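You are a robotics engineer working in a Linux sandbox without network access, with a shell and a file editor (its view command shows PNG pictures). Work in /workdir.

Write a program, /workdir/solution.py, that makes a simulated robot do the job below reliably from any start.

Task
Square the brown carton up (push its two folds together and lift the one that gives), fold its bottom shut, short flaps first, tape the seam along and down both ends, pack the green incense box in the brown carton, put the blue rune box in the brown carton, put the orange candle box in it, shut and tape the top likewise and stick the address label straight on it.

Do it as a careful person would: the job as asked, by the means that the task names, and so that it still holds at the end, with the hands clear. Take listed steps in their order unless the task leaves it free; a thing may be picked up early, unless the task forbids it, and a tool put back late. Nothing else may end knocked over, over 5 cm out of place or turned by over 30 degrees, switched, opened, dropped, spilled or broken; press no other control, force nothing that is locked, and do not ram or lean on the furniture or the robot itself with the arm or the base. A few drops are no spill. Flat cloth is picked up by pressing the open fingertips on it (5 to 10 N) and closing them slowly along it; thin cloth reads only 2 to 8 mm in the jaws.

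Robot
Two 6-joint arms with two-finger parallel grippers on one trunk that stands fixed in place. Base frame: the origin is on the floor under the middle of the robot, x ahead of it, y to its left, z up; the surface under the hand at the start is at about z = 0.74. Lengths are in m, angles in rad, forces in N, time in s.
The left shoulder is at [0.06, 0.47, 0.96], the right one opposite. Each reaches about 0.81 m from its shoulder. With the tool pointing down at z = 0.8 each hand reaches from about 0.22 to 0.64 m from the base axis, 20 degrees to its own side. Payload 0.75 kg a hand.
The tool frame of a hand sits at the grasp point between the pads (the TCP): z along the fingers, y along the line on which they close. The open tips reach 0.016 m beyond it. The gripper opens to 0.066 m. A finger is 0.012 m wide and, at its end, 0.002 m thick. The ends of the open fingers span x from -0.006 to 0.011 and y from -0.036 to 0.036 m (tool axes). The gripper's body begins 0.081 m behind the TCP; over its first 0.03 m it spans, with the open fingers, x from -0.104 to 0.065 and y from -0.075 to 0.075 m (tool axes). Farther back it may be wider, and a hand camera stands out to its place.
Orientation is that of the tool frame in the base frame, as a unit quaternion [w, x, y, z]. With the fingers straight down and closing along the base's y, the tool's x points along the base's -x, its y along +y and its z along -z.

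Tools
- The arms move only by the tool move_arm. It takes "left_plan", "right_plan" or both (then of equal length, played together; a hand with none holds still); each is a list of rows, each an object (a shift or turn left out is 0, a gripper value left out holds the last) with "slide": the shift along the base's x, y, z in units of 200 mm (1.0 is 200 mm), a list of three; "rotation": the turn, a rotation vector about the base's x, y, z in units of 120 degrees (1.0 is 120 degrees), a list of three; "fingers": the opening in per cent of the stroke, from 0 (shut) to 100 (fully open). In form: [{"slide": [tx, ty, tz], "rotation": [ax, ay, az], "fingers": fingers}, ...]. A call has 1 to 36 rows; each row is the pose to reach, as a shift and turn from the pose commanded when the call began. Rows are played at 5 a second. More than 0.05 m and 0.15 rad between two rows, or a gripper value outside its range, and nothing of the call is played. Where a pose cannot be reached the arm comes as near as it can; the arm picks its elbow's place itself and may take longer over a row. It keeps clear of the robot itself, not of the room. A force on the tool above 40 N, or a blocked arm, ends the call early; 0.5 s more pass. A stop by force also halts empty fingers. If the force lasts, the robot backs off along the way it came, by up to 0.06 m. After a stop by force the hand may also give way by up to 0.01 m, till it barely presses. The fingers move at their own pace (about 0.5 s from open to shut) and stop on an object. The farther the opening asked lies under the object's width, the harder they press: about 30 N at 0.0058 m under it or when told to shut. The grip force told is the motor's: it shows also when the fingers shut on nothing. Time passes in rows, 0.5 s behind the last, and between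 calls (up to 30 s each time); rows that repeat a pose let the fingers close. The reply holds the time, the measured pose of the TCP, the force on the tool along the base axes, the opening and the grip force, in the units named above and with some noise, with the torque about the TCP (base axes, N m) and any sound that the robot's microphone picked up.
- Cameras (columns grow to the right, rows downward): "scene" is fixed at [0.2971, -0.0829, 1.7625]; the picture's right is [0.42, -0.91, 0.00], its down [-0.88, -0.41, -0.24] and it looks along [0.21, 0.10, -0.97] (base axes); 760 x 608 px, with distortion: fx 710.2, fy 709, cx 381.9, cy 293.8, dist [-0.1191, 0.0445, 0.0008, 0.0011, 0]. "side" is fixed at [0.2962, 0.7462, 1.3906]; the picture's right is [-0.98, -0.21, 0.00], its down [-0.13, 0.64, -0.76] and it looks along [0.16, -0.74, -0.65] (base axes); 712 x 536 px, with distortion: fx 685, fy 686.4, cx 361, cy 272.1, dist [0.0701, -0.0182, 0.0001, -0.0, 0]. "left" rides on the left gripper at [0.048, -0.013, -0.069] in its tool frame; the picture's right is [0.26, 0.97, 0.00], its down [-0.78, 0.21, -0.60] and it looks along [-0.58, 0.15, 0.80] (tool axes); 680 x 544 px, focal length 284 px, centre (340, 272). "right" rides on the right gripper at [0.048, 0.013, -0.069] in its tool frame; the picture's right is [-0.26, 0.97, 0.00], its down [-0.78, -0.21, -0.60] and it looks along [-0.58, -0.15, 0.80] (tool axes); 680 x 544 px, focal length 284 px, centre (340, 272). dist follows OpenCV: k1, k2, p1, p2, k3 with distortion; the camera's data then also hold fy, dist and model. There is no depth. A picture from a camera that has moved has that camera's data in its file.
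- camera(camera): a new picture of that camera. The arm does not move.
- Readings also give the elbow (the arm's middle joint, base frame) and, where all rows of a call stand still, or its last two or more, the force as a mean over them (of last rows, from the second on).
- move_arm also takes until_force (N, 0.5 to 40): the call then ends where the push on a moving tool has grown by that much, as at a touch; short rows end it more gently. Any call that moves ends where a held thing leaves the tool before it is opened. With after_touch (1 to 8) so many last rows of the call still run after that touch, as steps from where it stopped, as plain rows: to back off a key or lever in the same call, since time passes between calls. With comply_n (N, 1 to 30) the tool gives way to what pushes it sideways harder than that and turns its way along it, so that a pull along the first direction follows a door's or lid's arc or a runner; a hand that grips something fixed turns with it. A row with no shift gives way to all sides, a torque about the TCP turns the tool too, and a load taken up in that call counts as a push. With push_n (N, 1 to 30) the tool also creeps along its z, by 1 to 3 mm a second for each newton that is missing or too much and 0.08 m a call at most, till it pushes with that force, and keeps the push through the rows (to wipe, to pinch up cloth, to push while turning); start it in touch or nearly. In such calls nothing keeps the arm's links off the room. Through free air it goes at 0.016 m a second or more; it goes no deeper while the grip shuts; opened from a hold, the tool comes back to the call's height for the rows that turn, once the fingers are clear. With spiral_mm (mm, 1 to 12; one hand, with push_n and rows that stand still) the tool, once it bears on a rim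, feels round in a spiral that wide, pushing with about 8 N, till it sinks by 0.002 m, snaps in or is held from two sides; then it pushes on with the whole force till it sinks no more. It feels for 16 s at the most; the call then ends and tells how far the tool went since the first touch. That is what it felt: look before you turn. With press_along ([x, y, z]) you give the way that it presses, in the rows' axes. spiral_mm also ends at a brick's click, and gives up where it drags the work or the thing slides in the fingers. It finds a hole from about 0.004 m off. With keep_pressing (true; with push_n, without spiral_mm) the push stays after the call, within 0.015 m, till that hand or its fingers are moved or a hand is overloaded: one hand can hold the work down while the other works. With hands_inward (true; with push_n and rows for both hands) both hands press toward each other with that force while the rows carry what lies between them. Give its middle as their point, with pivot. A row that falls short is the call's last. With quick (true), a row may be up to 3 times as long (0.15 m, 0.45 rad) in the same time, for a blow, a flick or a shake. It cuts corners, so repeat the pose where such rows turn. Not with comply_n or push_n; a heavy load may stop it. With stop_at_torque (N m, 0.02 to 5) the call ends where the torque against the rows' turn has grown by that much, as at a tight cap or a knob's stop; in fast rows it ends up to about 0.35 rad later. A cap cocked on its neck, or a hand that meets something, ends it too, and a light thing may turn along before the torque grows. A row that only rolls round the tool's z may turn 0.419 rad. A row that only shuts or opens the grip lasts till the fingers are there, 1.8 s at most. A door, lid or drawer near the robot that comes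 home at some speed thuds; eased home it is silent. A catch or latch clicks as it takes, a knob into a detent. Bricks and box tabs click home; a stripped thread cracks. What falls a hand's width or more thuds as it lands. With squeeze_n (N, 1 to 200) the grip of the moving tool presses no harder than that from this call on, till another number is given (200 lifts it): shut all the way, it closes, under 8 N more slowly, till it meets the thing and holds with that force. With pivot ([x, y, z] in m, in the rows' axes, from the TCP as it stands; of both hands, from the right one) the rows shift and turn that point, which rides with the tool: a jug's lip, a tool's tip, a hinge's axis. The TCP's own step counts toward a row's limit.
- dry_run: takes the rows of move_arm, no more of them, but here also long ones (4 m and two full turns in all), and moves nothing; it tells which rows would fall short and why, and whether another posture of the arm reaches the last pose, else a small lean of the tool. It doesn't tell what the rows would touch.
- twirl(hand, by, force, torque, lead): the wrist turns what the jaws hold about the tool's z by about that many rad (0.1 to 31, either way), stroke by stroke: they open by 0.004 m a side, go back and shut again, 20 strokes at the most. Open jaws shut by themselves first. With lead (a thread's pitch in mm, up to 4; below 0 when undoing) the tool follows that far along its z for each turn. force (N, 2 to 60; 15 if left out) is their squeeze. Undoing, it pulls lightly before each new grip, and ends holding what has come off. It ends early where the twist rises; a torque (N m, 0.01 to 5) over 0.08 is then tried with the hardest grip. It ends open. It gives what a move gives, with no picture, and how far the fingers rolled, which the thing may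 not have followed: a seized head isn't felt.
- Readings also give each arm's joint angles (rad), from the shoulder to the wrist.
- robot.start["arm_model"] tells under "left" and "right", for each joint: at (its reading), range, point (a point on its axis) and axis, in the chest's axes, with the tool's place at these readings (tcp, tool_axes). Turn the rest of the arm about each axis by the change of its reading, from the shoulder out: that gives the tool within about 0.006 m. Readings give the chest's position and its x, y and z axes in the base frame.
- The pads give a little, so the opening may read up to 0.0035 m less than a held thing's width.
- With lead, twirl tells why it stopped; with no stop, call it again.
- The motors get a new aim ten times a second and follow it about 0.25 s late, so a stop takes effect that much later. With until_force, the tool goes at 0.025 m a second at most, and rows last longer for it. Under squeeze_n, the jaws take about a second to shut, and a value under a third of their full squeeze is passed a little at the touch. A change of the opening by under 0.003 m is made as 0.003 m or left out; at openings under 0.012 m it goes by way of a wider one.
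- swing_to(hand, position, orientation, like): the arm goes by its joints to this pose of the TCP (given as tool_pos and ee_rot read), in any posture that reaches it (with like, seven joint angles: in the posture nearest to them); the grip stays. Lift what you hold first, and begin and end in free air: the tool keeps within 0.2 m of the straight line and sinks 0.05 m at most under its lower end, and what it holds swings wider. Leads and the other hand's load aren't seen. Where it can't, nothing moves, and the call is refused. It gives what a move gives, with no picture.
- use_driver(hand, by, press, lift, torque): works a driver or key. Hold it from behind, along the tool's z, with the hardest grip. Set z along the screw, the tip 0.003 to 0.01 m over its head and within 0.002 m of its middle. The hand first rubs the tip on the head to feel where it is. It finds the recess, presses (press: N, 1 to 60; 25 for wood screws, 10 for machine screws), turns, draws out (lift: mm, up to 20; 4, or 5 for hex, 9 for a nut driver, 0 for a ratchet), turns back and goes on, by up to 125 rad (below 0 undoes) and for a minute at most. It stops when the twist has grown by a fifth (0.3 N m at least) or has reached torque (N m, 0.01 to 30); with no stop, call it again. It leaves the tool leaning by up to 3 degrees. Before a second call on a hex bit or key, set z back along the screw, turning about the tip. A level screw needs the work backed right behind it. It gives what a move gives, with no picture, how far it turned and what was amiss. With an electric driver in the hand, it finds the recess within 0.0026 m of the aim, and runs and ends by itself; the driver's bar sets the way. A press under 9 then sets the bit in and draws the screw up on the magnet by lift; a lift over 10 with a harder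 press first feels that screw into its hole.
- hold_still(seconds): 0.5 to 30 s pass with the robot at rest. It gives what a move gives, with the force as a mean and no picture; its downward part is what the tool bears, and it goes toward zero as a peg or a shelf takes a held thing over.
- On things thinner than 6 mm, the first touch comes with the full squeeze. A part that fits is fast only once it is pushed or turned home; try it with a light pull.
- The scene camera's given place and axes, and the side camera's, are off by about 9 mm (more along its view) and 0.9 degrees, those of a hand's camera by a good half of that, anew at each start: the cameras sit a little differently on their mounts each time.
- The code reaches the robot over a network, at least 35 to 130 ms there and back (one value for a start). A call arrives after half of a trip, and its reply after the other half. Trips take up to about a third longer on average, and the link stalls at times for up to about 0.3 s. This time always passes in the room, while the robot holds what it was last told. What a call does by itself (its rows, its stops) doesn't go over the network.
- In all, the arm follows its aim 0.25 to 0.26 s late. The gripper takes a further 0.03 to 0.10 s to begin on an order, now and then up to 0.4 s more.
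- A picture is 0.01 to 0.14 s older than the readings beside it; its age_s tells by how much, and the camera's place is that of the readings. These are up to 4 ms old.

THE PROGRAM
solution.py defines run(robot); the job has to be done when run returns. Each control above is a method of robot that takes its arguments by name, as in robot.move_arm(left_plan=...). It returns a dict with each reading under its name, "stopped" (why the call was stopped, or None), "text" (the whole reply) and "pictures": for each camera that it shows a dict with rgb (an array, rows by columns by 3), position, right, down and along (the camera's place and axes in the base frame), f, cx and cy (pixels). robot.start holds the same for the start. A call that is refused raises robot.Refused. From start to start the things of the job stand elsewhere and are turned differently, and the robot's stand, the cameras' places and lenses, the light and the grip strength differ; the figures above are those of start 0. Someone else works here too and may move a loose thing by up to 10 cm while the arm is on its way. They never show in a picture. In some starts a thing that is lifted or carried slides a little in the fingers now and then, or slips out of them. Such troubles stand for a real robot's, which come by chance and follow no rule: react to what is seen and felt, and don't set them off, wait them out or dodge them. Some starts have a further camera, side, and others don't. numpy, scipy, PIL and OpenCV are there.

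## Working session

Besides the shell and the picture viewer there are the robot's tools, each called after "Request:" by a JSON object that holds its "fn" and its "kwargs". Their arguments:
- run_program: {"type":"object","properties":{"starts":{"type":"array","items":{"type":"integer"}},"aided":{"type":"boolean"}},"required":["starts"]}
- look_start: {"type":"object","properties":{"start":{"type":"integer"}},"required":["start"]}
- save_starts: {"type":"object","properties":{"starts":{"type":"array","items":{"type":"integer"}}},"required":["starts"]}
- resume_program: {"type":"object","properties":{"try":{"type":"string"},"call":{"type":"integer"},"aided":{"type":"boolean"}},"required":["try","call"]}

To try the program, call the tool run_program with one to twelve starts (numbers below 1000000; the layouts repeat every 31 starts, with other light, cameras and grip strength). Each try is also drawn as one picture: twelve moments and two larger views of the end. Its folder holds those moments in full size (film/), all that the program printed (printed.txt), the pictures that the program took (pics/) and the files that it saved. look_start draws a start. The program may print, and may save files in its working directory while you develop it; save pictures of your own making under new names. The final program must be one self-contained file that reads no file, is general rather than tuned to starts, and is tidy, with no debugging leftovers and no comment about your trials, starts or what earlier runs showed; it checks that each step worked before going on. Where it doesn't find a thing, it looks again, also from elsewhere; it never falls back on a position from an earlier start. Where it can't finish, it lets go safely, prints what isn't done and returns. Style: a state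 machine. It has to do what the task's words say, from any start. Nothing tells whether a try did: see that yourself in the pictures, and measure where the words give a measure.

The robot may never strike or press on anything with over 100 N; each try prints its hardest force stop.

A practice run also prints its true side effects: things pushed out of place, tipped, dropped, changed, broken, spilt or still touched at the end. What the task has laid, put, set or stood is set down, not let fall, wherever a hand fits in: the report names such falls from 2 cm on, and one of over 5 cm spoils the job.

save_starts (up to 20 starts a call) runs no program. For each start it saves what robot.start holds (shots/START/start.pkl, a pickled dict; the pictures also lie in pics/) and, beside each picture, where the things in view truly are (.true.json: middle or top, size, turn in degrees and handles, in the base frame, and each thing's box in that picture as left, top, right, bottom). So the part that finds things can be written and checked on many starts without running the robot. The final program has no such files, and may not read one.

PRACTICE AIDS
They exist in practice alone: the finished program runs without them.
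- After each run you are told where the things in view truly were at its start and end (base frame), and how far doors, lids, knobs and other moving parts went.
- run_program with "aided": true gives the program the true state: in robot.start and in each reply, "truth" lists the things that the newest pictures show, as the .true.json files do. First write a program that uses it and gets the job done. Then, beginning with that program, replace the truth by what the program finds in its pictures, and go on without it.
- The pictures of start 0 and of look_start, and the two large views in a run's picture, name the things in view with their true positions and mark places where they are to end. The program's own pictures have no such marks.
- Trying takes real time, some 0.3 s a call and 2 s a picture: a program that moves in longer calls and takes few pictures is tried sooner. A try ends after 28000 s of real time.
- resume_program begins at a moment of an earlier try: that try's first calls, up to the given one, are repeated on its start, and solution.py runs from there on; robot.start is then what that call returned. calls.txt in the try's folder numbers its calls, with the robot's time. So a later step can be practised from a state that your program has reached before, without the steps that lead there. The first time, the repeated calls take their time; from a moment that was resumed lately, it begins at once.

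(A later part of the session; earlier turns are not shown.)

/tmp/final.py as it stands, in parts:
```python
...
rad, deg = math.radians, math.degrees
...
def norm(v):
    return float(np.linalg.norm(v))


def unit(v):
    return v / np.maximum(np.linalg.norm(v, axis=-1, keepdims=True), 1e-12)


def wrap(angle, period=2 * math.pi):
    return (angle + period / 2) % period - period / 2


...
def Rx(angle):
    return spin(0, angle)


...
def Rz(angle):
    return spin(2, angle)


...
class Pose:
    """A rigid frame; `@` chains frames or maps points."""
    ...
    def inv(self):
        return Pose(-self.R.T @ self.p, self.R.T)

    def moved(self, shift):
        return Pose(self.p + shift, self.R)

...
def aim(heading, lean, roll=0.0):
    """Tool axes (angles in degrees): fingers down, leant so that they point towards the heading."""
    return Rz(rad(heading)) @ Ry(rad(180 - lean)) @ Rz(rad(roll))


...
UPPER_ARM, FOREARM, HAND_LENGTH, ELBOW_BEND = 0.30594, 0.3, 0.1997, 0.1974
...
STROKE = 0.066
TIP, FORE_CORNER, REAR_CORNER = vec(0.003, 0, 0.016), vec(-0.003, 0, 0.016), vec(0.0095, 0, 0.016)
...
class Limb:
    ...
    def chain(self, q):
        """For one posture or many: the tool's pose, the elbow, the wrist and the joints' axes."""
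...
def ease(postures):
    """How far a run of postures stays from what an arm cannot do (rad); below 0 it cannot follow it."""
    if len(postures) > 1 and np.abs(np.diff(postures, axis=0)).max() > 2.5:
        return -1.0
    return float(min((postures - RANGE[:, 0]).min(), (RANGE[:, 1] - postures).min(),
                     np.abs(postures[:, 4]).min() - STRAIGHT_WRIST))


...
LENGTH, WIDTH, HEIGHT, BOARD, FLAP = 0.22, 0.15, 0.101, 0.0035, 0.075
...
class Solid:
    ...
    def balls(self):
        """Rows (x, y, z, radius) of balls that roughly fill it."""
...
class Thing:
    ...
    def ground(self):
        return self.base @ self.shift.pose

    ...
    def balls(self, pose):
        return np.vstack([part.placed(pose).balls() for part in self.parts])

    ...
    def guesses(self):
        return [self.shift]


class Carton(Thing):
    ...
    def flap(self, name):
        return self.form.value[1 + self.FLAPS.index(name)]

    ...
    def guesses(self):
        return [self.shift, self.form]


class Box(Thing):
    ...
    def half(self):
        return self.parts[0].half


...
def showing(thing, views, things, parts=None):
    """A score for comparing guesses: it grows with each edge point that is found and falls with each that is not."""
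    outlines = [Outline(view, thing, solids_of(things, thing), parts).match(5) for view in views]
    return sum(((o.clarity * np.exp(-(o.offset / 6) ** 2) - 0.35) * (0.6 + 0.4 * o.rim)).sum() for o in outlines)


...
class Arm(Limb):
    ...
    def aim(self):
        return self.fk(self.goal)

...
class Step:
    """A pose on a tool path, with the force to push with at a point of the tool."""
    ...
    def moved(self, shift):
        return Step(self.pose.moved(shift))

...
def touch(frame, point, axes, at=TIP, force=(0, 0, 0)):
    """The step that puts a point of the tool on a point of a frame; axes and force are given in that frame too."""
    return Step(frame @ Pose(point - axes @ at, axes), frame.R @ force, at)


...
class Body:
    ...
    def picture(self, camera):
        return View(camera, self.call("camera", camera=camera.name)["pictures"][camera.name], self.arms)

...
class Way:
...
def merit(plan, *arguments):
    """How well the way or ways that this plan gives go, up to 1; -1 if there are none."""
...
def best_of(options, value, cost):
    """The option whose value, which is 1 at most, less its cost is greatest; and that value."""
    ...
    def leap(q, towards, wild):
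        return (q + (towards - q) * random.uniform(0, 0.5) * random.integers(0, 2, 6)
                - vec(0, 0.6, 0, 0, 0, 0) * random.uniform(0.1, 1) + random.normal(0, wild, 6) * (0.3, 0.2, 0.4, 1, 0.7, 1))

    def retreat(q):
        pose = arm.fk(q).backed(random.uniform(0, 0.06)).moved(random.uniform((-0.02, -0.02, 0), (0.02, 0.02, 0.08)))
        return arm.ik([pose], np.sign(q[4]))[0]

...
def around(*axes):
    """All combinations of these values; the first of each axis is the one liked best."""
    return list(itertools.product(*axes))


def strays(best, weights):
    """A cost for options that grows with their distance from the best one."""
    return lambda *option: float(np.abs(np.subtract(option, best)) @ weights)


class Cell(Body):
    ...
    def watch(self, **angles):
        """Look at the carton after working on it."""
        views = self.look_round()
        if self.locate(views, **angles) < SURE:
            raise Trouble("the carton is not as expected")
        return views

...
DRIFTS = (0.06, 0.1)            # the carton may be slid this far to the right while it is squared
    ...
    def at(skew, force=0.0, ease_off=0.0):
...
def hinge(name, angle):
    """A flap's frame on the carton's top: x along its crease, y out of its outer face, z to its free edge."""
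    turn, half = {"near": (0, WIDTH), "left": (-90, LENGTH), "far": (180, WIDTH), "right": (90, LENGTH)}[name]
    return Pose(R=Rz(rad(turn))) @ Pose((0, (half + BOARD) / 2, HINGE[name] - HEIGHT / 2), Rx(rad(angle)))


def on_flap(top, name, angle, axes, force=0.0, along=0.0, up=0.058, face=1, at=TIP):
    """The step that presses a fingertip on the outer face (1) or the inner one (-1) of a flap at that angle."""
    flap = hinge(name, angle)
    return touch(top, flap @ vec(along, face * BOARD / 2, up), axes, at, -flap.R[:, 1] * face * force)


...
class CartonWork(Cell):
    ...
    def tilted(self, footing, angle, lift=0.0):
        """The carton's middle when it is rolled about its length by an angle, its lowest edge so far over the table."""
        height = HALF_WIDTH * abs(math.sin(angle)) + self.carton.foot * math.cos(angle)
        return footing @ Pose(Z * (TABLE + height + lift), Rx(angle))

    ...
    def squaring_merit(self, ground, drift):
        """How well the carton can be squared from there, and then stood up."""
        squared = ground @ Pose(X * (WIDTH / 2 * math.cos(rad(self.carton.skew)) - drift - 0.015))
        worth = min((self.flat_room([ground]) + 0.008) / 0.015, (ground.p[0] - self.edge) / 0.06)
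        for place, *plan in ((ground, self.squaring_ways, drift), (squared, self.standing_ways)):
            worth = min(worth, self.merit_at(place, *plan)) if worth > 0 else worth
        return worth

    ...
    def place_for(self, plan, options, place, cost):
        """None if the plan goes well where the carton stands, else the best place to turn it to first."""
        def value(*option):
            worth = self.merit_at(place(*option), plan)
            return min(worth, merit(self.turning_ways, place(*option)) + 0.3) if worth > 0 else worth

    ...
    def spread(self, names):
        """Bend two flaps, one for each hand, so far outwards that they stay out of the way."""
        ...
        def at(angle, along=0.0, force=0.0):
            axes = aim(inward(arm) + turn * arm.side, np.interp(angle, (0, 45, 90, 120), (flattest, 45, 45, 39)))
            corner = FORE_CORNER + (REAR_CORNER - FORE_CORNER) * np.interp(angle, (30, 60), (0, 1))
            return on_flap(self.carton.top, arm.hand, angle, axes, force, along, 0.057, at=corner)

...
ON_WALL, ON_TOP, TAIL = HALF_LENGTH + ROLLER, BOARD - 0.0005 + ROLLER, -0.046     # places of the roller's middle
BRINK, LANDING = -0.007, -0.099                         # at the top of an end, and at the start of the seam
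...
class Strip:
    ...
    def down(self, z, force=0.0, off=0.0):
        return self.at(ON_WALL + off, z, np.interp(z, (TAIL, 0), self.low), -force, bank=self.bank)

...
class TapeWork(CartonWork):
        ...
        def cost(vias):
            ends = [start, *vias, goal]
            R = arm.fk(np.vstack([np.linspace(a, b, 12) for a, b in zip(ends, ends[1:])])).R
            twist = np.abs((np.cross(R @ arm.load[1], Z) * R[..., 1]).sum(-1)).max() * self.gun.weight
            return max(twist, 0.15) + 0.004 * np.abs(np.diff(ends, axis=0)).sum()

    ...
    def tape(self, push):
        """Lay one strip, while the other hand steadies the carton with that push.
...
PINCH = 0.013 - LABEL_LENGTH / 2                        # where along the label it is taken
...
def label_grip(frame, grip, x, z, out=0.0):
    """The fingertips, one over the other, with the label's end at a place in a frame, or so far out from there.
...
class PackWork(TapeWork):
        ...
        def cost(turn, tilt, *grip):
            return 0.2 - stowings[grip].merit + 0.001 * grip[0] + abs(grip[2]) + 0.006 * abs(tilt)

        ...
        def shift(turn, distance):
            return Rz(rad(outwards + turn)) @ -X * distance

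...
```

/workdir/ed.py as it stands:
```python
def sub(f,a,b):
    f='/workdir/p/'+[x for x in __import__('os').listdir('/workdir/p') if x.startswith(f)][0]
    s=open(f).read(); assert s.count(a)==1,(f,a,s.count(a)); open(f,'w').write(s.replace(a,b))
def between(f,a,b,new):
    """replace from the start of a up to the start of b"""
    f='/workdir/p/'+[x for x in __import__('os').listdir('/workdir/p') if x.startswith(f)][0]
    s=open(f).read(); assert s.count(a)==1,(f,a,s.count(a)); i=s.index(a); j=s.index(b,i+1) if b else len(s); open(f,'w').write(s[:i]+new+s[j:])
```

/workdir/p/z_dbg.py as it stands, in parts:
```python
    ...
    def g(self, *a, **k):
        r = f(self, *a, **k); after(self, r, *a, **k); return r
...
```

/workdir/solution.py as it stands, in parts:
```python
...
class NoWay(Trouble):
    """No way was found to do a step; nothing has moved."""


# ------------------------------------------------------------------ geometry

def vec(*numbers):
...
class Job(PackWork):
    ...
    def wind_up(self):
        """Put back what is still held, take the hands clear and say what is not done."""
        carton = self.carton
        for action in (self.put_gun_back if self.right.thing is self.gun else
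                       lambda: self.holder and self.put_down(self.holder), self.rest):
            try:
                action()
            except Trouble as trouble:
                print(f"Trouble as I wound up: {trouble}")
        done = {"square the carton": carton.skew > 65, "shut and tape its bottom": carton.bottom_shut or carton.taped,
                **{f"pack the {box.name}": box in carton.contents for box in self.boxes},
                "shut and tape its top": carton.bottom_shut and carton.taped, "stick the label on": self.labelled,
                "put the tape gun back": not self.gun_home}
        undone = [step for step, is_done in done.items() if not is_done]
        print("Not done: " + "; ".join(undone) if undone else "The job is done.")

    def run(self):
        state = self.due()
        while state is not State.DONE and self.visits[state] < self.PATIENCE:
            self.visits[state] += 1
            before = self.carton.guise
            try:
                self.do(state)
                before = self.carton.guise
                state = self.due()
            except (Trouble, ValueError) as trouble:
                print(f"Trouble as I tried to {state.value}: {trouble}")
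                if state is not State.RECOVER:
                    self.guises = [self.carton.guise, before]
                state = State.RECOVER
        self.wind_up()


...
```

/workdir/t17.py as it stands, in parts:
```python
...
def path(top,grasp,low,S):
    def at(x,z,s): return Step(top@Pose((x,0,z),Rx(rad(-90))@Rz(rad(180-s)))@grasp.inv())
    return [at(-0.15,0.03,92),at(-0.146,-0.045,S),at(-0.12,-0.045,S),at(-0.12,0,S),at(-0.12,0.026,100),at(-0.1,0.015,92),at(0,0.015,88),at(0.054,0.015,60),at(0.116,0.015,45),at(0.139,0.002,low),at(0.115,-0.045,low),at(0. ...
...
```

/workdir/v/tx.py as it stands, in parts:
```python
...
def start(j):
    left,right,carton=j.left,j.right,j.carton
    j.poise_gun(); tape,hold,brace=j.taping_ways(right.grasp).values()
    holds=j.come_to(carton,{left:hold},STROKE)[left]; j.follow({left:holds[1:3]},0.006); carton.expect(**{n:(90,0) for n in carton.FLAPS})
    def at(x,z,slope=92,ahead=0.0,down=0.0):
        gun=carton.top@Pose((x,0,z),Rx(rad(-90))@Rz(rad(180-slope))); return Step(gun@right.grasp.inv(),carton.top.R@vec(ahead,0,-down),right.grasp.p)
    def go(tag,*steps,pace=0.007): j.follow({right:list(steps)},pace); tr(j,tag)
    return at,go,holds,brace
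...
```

```bash
cd /workdir; cp -r p old/p_124; cat > wrapl.py <<'E'
import ast, glob, io, tokenize, sys
LIM=120
def process(path):
    src=open(path).read(); tree=ast.dump(ast.parse(src)); skip=set()
    while True:
        lines=src.split('\n'); toks=list(tokenize.generate_tokens(io.StringIO(src).readline))
        todo=[i for i,l in enumerate(lines) if len(l)>LIM and l not in skip]
        if not todo: break
        i=todo[0]; stack=[]; cands=[]
        for k,t in enumerate(toks):
            if t.start[0]>i+1: break
            if t.start[0]==i+1 and stack and t.type!=tokenize.COMMENT and t.start[1]>len(lines[i])-len(lines[i].lstrip()):
                prev=toks[k-1]; kind=None
                if t.string in('for','if','and','or','else') and prev.string not in '([{': kind=0
                elif prev.string==',' and t.string not in ')]}': kind=0.1
                elif t.string in '+-' and t.type==tokenize.OP and prev.end[1]<t.start[1] and prev.string!=',': kind=0.5
                if kind is not None:
                    col=stack[-1]+1; a=lines[i][:t.start[1]].rstrip(); b=' '*col+lines[i][t.start[1]:]
                    if len(a)<=LIM and len(b)<=LIM: cands.append((len(stack)+kind,-len(a),a,b))
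            if t.type==tokenize.OP and t.string in '([{': stack.append(t.start[1])
            if t.type==tokenize.OP and t.string in ')]}': stack.pop()
        if not cands or '#' in lines[i]: skip.add(lines[i]); print('MANUAL',path[2],i+1,lines[i].strip()); continue
        _,_,a,b=min(cands); lines[i:i+1]=[a,b]; src='\n'.join(lines); print(path[2],i+1,'|',a.strip()[-30:],'//',b.strip())
    assert ast.dump(ast.parse(src))==tree; open(path,'w').write(src)
for p in sorted(glob.glob('p/[a-y]_*.py')): process(p)
E
python3 wrapl.py
```

```text
a 187 | , pitch, pitch, m * fore, nod, // m * R[..., 2])
MANUAL a 199 """Postures for these poses with the wrist bent one way (1) or the other (-1); too far gives a straight elbow."""
a 208 | ctan2(M[:, 1, 2], M[:, 0, 2]), // bend * np.arccos(np.clip(bend * M[:, 2, 2], -1, 1)),
b 70 | radius) if h > radius else [0] // for h in self.half]
c 173 |  * inner) * (1 - 0.7 * outer), // 0.1 + 0.5 * np.maximum(inner, outer))
c 176 | 2) * (abs(steps[3:-3]) < reach // + 1)
d 199 | ase.R.T) / rad(120)).tolist()} // for pose in part]
d 253 | th - (step.pose @ point)[2]))] // for arm, step in steps.items()}, pace)
MANUAL e 9 """For each posture, how far the balls stay from the solids and from other balls. Fingertips may meet the touchable."""
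MANUAL e 35 self.ease, self.room, self.merit = ease(postures), 1.0, 0.0     # room is the share of the clearance that is enough
e 48 | ption) for option in options), // key=lambda pair: pair[0]):
e 117 | 0, 0) * random.uniform(0.1, 1) // + random.normal(0, wild, 6) * (0.3, 0.2, 0.4, 1, 0.7, 1))
e 132 | leap(chain[-1], ends[1 - end], // min(1, 0.15 + attempt / 120))
f 6 |  (-50, 10, -90), (-80, 35, 0), // (-90, 0, 0))
f 144 | * (score > 0.1), thing.ground, // [g.value.copy() for g in thing.guesses()[1:]]))
f 193 | n [arm.camera for arm in arms] // or [self.scene] + [arm.camera for arm in self.arms]]
f 233 | our = [v for angles in STUDIES // for v in self.glance(arm, self.carton.centre + Y * arm.side * 0.05, 0.29, *angles)]
f 235 |  if self.arm_for(thing) is arm // for v in self.visit(arm, thing.centre)]
f 266 | lf.carton, views, self.things, // parts) - 4 * abs(value - form.expected[index]) / form.spread[index]
g 127 | .squaring_merit(ground, drift) // for drift in DRIFTS) if abs(wrap(ground.yaw - rad(90))) < rad(13) else -1
g 143 | e, 0) * math.sin(math.pi * t)) // for t in np.linspace(0, 1, 9)]
g 154 | + steps + [steps[-1].moved(0), // steps[-1].moved(Z * 0.03)]
MANUAL g 165 """Push the folds together. Taken too low the right one does not give, taken too high the finger slips over it."""
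g 178 |  - norm(left.aim @ FORE_CORNER // - right.aim @ FORE_CORNER)
g 190 | force * 0.6, step.at).moved(0) // for step in stages[arm]["break"][::-4]]
MANUAL g 203 """Ways to carry the carton to its station by the short flaps. One that stands already is sheared there till it is true."""
g 209 | e(R=Rz(rad(90 - skew))), skew) // for skew in (100, 110, SHEARED, SHEARED, 105, 90)]
g 213 | rp(range(len(places)), (1, 5), // (carton.flap(arm.hand), -22))
g 216 | e @ end @ Pose(Z * HEIGHT / 2, // Rz(rad(skew - 90))) @ end.inv() @ hinge(arm.hand, angle) @ grip, Z * 0.4)
g 223 | , 1, 0.008)), moving=[carton], // opening=0.04)
g 242 | =(90, 0) if carton.bottom_shut // else (85, 6), left=(-5, 12), right=(-5, 12), near=(0, 4), far=(0, 4))
MANUAL g 291 """Ways to lay the carton down, clamped by its end walls between the open fingertips, which stand nearly square to them."""
g 298 | + steps + [steps[-1].moved(0), // steps[-1].moved(last * 0.016)]
g 346 | , (-4, 6, 62), (0, 1.5, 3.5)), // face=-1)
MANUAL g 369 """A carton without a bottom shears at a touch, so its short flaps are started squarely, with the fingers apart."""
g 402 | moving=[carton], opening=0.04, // other=other)
g 424 | 005, 0.006)), moving=[carton], // opening=STROKE)
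MANUAL h 7 PRIED = ((0.0001, 0.0003, 0.002, 0.004, 0.008), (0, 2, 9, 16, 25))      # jaws' extra opening, and the gun's turn in them
h 33 | elf.along, 0, z + self.level), // Rx(rad(-90)) @ Rz(rad(180 - slope)))
MANUAL h 53 """From there on the right end to over the seam. Pressed round the edge lying flat, the gun would cut its tape."""
h 62 | 95, 1, 10), at(-0.01, ON_TOP), // at(-0.008, ON_TOP + 0.012)]
h 67 |  at(-0.012, ON_TOP, 90, 0, 9), // at(0.054, ON_TOP, 68, 0, 9),
MANUAL h 105 """Learn from pictures how the thing in a hand lies. It may have slid along its x, and pivoted by one of these angles."""
h 250 | tures[::3][part], 0.02, held)) // for part in (along < 0, along > -0.06)]
h 252 | an), around((45, 55, 35, 25)), // strays(45, [0.003]),
MANUAL h 344 """For points on a line of the carton: how much stronger their colour is than that so far aside (nan if hidden)."""
MANUAL i 12 """The tool in a box's frame, holding it across its width, high enough for the open fingers to have come in tilted."""
i 30 | , (-0.05, 0.06), (-0.06, 0.1), // (-0.08, 0.15))]
i 99 | * height, aim(outwards, lean), // REAR_CORNER,
i 102 | for share, height, // push in ((0, 0.035, 0), (0, 0, 0), (0, 0, 1), (1, 0, 1), (1, 0, 0), (1, 0.035, 0))]
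i 191 | , solids, touchable), least=0, // enough=0.006)
i 223 | 20, 60, 150, 165, 45)), place, // strays((0, 0, 120), (2, 1, 0.002)))
```

```bash
cd /workdir; cat > e1.py <<'E'
import re, os
def rx(f,a,b):
    """replace a (whitespace-insensitive) by b"""
    f='/workdir/p/'+[x for x in os.listdir('/workdir/p') if x.startswith(f)][0]
    s=open(f).read(); pat=r'\s+'.join(map(re.escape,a.split())); m=re.findall(pat,s); assert len(m)==1,(f,a,len(m))
    open(f,'w').write(re.sub(pat,lambda _:b,s))
rx('a','return Pose(wrist + R[..., 2] * HAND_LENGTH, R), elbow, wrist, (m * Z, pitch, pitch, m * fore, nod, m * R[..., 2])',
 'axes = m * Z, pitch, pitch, m * fore, nod, m * R[..., 2]\n        return Pose(wrist + R[..., 2] * HAND_LENGTH, R), elbow, wrist, axes')
rx('a','Postures for these poses with the wrist bent one way (1) or the other (-1); too far gives a straight elbow.','Postures for these poses, the wrist bent one way (1) or the other (-1); too far gives a straight elbow.')
rx('c','merit = peak * gate * here / (here + 10) * np.exp(-0.5 * (steps[3:-3] / reach) ** 2) * (abs(steps[3:-3]) < reach + 1)',
 'near = np.exp(-0.5 * (steps[3:-3] / reach) ** 2) * (abs(steps[3:-3]) < reach + 1)\n        merit = peak * gate * here / (here + 10) * near')
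rx('e','For each posture, how far the balls stay from the solids and from other balls. Fingertips may meet the touchable.','For each posture, how far the balls stay from solids and other balls. Fingertips may meet the touchable.')
rx('e','self.ease, self.room, self.merit = ease(postures), 1.0, 0.0 # room is the share of the clearance that is enough',
 'self.ease, self.merit = ease(postures), 0.0\n        self.room = 1.0                 # its clearance, as a share of what is enough')
rx('e','via = retreat(chain[-1]) if hard and attempt % 3 == 0 else leap(chain[-1], ends[1 - end], min(1, 0.15 + attempt / 120))',
 'wild = min(1, 0.15 + attempt / 120)\n            via = retreat(chain[-1]) if hard and attempt % 3 == 0 else leap(chain[-1], ends[1 - end], wild)')
rx('f','STUDIES = ((-10, 30, 0), (-20, 0, 0), (-50, 0, 0), (-50, 10, 90), (-50, 30, 0), (-50, 10, -90), (-80, 35, 0), (-90, 0, 0))',
 'STUDIES = ((-10, 30, 0), (-20, 0, 0), (-50, 0, 0), (-50, 10, 90),           # headings, leans and rolls to calibrate by\n           (-50, 30, 0), (-50, 10, -90), (-80, 35, 0), (-90, 0, 0))')
rx('f','finds.append((share + score, share * (score > 0.1), thing.ground, [g.value.copy() for g in thing.guesses()[1:]]))',
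 'values = [guess.value.copy() for guess in thing.guesses()[1:]]\n            finds.append((share + score, share * (score > 0.1), thing.ground, values))')
rx('f','views = [self.picture(camera) for camera in [arm.camera for arm in arms] or [self.scene] + [arm.camera for arm in self.arms]]',
 'cameras = [arm.camera for arm in arms] or [self.scene, self.left.camera, self.right.camera]\n        views = [self.picture(camera) for camera in cameras]')
rx('f','return showing(self.carton, views, self.things, parts) - 4 * abs(value - form.expected[index]) / form.spread[index]',
 'surprise = abs(value - form.expected[index]) / form.spread[index]\n            return showing(self.carton, views, self.things, parts) - 4 * surprise')
rx('g','here = max(self.squaring_merit(ground, drift) for drift in DRIFTS) if abs(wrap(ground.yaw - rad(90))) < rad(13) else -1',
 'straight = abs(wrap(ground.yaw - rad(90))) < rad(13)\n        here = max(self.squaring_merit(ground, drift) for drift in DRIFTS) if straight else -1')
rx('g','return [steps[0].moved(Z * 0.03), steps[0].moved(0)] + steps + [steps[-1].moved(0), steps[-1].moved(Z * 0.03)]',
 'first, last = steps[0], steps[-1]\n            return [first.moved(Z * 0.03), first.moved(0)] + steps + [last.moved(0), last.moved(Z * 0.03)]')
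rx('g','Push the folds together. Taken too low the right one does not give, taken too high the finger slips over it.','Push the folds together. Taken too low the right one does not give; too high, the finger slips over it.')
rx('g','return norm(left.pose @ FORE_CORNER - right.pose @ FORE_CORNER) - norm(left.aim @ FORE_CORNER - right.aim @ FORE_CORNER)',
 'meant = norm(left.aim @ FORE_CORNER - right.aim @ FORE_CORNER)\n            return norm(left.pose @ FORE_CORNER - right.pose @ FORE_CORNER) - meant')
rx('g','Ways to carry the carton to its station by the short flaps. One that stands already is sheared there till it is true.','Ways to carry the carton to its station by the short flaps. One that stands already is sheared true there.')
between=None
rx('g','''end, splay = Pose(X * arm.side * LENGTH / 2), np.interp(range(len(places)), (1, 5), (carton.flap(arm.hand), -22))''',
 '''end = Pose(X * arm.side * LENGTH / 2)
            splay = np.interp(range(len(places)), (1, 5), (carton.flap(arm.hand), -22))''')
rx('g','''steps = [Step(frame @ end @ Pose(Z * HEIGHT / 2, Rz(rad(skew - 90))) @ end.inv() @ hinge(arm.hand, angle) @ grip, Z * 0.4)
 for (frame, skew), angle in zip(places, splay)]''',
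 '''tops = [frame @ end @ Pose(Z * HEIGHT / 2, Rz(rad(skew - 90))) @ end.inv() for frame, skew in places]
            steps = [Step(top @ hinge(arm.hand, angle) @ grip, Z * 0.4) for top, angle in zip(tops, splay)]''')
rx('g','strays((leans[0], -0.015 * carton.lying, 180), (0.004, 1, 0.008)), moving=[carton], opening=0.04)',
 'strays((leans[0], -0.015 * carton.lying, 180), (0.004, 1, 0.008)),\n                              moving=[carton], opening=0.04)')
rx('g','self.watch(skew=(90, 0) if carton.bottom_shut else (85, 6), left=(-5, 12), right=(-5, 12), near=(0, 4), far=(0, 4))',
 'self.watch(skew=(90, 0) if carton.bottom_shut else (85, 6),\n                   left=(-5, 12), right=(-5, 12), near=(0, 4), far=(0, 4))')
rx('g','Ways to lay the carton down, clamped by its end walls between the open fingertips, which stand nearly square to them.','Ways to lay the carton down, clamped between the open fingertips, which stand square to its end walls.')
rx('g','''first, last = frames[0].R @ X * arm.side, frames[-1].R @ X * arm.side
 return [steps[0].moved(first * 0.016), steps[0].moved(0)] + steps + [steps[-1].moved(0), steps[-1].moved(last * 0.016)]''',
 '''first, last = [steps[i].moved(frames[i].R @ X * arm.side * 0.016) for i in (0, -1)]
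            return [first, steps[0].moved(0)] + steps + [steps[-1].moved(0), last]''')
rx('g','''best, _ = best_of(around((0, -0.02), (0, -0.025, 0.025, -0.05, 0.05, -0.075)), lambda *option:''','''best, _ = best_of(around((0, -0.02), (0, -0.025, 0.025, -0.05, 0.05, -0.075)),
                          lambda *option:''')
rx('g','steps = [on_flap(carton.top, name, angle, axes, np.interp(start - angle, (-4, 6, 62), (0, 1.5, 3.5)), face=-1)',
 'steps = [on_flap(carton.top, name, angle, axes,\n                             np.interp(start - angle, (-4, 6, 62), (0, 1.5, 3.5)), face=-1)')
rx('g','A carton without a bottom shears at a touch, so its short flaps are started squarely, with the fingers apart.','Without a bottom the carton shears at a touch, so its short flaps are started with the fingers apart.')
rx('g','strays(60, [0.004]), moving=[carton], opening=0.04, other=other)','strays(60, [0.004]),\n                            moving=[carton], opening=0.04, other=other)')
rx('g','strays(0, (0.005, 0.006)), moving=[carton], opening=STROKE)','strays(0, (0.005, 0.006)),\n                         moving=[carton], opening=STROKE)')
rx('h',"# jaws' extra opening, and the gun's turn in them","# jaws' extra opening, gun's turn in them")
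rx('h','''gun = self.top @ Pose(R=Rx(rad(bank))) @ Pose((x + self.along, 0, z + self.level), Rx(rad(-90)) @ Rz(rad(180 - slope)))''',
 '''upright = Pose((x + self.along, 0, z + self.level), Rx(rad(-90)) @ Rz(rad(180 - slope)))
        gun = self.top @ Pose(R=Rx(rad(bank))) @ upright''')
rx('h','From there on the right end to over the seam. Pressed round the edge lying flat, the gun would cut its tape.','From there on the right end to over the seam. Rolled flat round the edge, the gun would cut its tape.')
rx('h','''return [at(-0.085, ON_TOP, 98, 1, 10), at(-0.02, ON_TOP, 95, 1, 10), at(-0.01, ON_TOP), at(-0.008, ON_TOP + 0.012)]''',
 '''return [at(-0.085, ON_TOP, 98, 1, 10), at(-0.02, ON_TOP, 95, 1, 10),
                at(-0.01, ON_TOP), at(-0.008, ON_TOP + 0.012)]''')
rx('h','''at(0.054, ON_TOP, 68, 0, 9), at(0.114, ON_TOP, 50, 0, 8), at(0.123, ON_TOP, 47, 0, 3), at(0.138, ON_TOP, 22 + self.low[1] / 2), self.down(BRINK, off=0.014)]''',
 '''at(0.054, ON_TOP, 68, 0, 9), at(0.114, ON_TOP, 50, 0, 8), at(0.123, ON_TOP, 47, 0, 3),
                at(0.138, ON_TOP, 22 + self.low[1] / 2), self.down(BRINK, off=0.014)]''')
rx('h','Learn from pictures how the thing in a hand lies. It may have slid along its x, and pivoted by one of these angles.','Learn how the thing in a hand lies. It may have slid along its x, and pivoted by one of these angles.')
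rx('h','strays(45, [0.003]), moving=[carton], opening=STROKE, other=first, least=-0.005)','strays(45, [0.003]), moving=[carton], opening=STROKE, other=first, least=-0.005)')
rx('h','For points on a line of the carton: how much stronger their colour is than that so far aside (nan if hidden).','How much stronger in colour a line on the carton is than the card so far aside (nan where hidden).')
rx('i',"The tool in a box's frame, holding it across its width, high enough for the open fingers to have come in tilted.","The tool in a box's frame, across its width and high enough for the open fingers to have come in tilted.")
rx('i','''steps = [label_grip(frame, grip, *place) for place in ( (PINCH, 0.02, 0.036), (PINCH, 0, 0.026), (PINCH, 0), (-0.046, 0.03), (-0.05, 0.06), (-0.06, 0.1), (-0.08, 0.15))]''',
 '''places = (PINCH, 0.02, 0.036), (PINCH, 0, 0.026), (PINCH, 0), (-0.046, 0.03), (-0.05, 0.06), (-0.06, 0.1)
    steps = [label_grip(frame, grip, *place) for place in (*places, (-0.08, 0.15))]''')
rx('i','''way = shift(turn, distance)
 return [touch(Pose(box.centre + Z * box.half[2]), way * share + Z * height, aim(outwards, lean), REAR_CORNER,
 (unit(way) * 2 - Z * 6) * push)
 for share, height, push in ((0, 0.035, 0), (0, 0, 0), (0, 0, 1), (1, 0, 1), (1, 0, 0), (1, 0.035, 0))]''',
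 '''way, lid = shift(turn, distance), Pose(box.centre + Z * box.half[2])
            stroke = (0, 0.035, 0), (0, 0, 0), (0, 0, 1), (1, 0, 1), (1, 0, 0), (1, 0.035, 0)
            return [touch(lid, way * share + Z * up, aim(outwards, lean), REAR_CORNER, (unit(way) * 2 - Z * 6) * push)
                    for share, up, push in stroke]''')
rx('i','solids, touchable), least=0, enough=0.006)','solids, touchable),\n                       least=0, enough=0.006)')
rx('i','''return None if merit(plan) > 0 else self.place_for(
 plan, around((0, 0.04), (0, -0.04, -0.08), (90, 120, 60, 150, 165, 45)), place, strays((0, 0, 120), (2, 1, 0.002)))''',
 '''options = around((0, 0.04), (0, -0.04, -0.08), (90, 120, 60, 150, 165, 45))
        return None if merit(plan) > 0 else self.place_for(plan, options, place, strays((0, 0, 120), (2, 1, 0.002)))''')
rx('i','def cost(turn, tilt, *grip):','def cost(_, tilt, *grip):')
E
python3 e1.py && for f in p/[a-y]_*.py; do awk -v f=$(basename $f) 'length>120{print f":"NR": "length}' $f; done; diff -r old/p_124 p | grep '^>' | grep -n -A1 -E "hold = self.plan\(left, lambda|tour = |tour \+=|self.follow\(\{arm: \[" | cut -c1-130
```

```text
14:>             self.follow({arm: [step.moved(Z * (height + depth - (step.pose @ point)[2]))]
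15->                          for arm, step in steps.items()}, pace)
--
31:>             tour = [v for angles in STUDIES
32->                     for v in self.glance(arm, self.carton.centre + Y * arm.side * 0.05, 0.29, *angles)]
33:>             tour += [v for thing in marks[1:] + [self.gun] if self.arm_for(thing) is arm
34->                      for v in self.visit(arm, thing.centre)]
--
46:>                 self.follow({arm: [Step(step.pose, step.force * 0.6, step.at).moved(0)
47->                                    for step in stages[arm]["break"][::-4]]
--
82:>         hold = self.plan(left, lambda lean: holding_shut(carton.top, lean), around((45, 55, 35, 25)),
83->                          strays(45, [0.003]), moving=[carton], opening=STROKE, other=first, least=-0.005)
```

```bash
cd /workdir; cat > e1.py <<'E'
from ed import *
sub('a','''    """No way was found to do a step; nothing has moved."""
''','''    """No way was found to do a step; nothing has moved."""


FAULTS = (Trouble, ArithmeticError, LookupError, ValueError, cv2.error)       # a picture may also defeat the reckoning
''')
sub('j','except (Trouble, ValueError) as trouble:','except FAULTS as trouble:')
sub('j','''            except Trouble as trouble:
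                print(f"Trouble as I wound''','''            except FAULTS as trouble:
                print(f"Trouble as I wound''')
E
python3 e1.py; cat > fin.sh <<'E'
#!/bin/bash
cat p/[a-y]_*.py > solution.py; python3 -m py_compile solution.py; awk 'length>120{print "long", NR}' solution.py; md5sum solution.py; wc -l solution.py
E
chmod +x fin.sh; ./fin.sh; python3 -c "
import solution; print(solution.run)"
```

```text
cc83c808189df43a1cd13b09c59bfcf0  solution.py
2828 solution.py
<function run at 0x7f87d02599e0>
```

```bash
cd /workdir; nohup bash -c 'for i in $(seq 1 200); do free -m | awk "/Mem/{print \$3}"; sleep 10; done > /tmp/mem.txt' >/dev/null 2>&1 &
```

```text
(no output)
```

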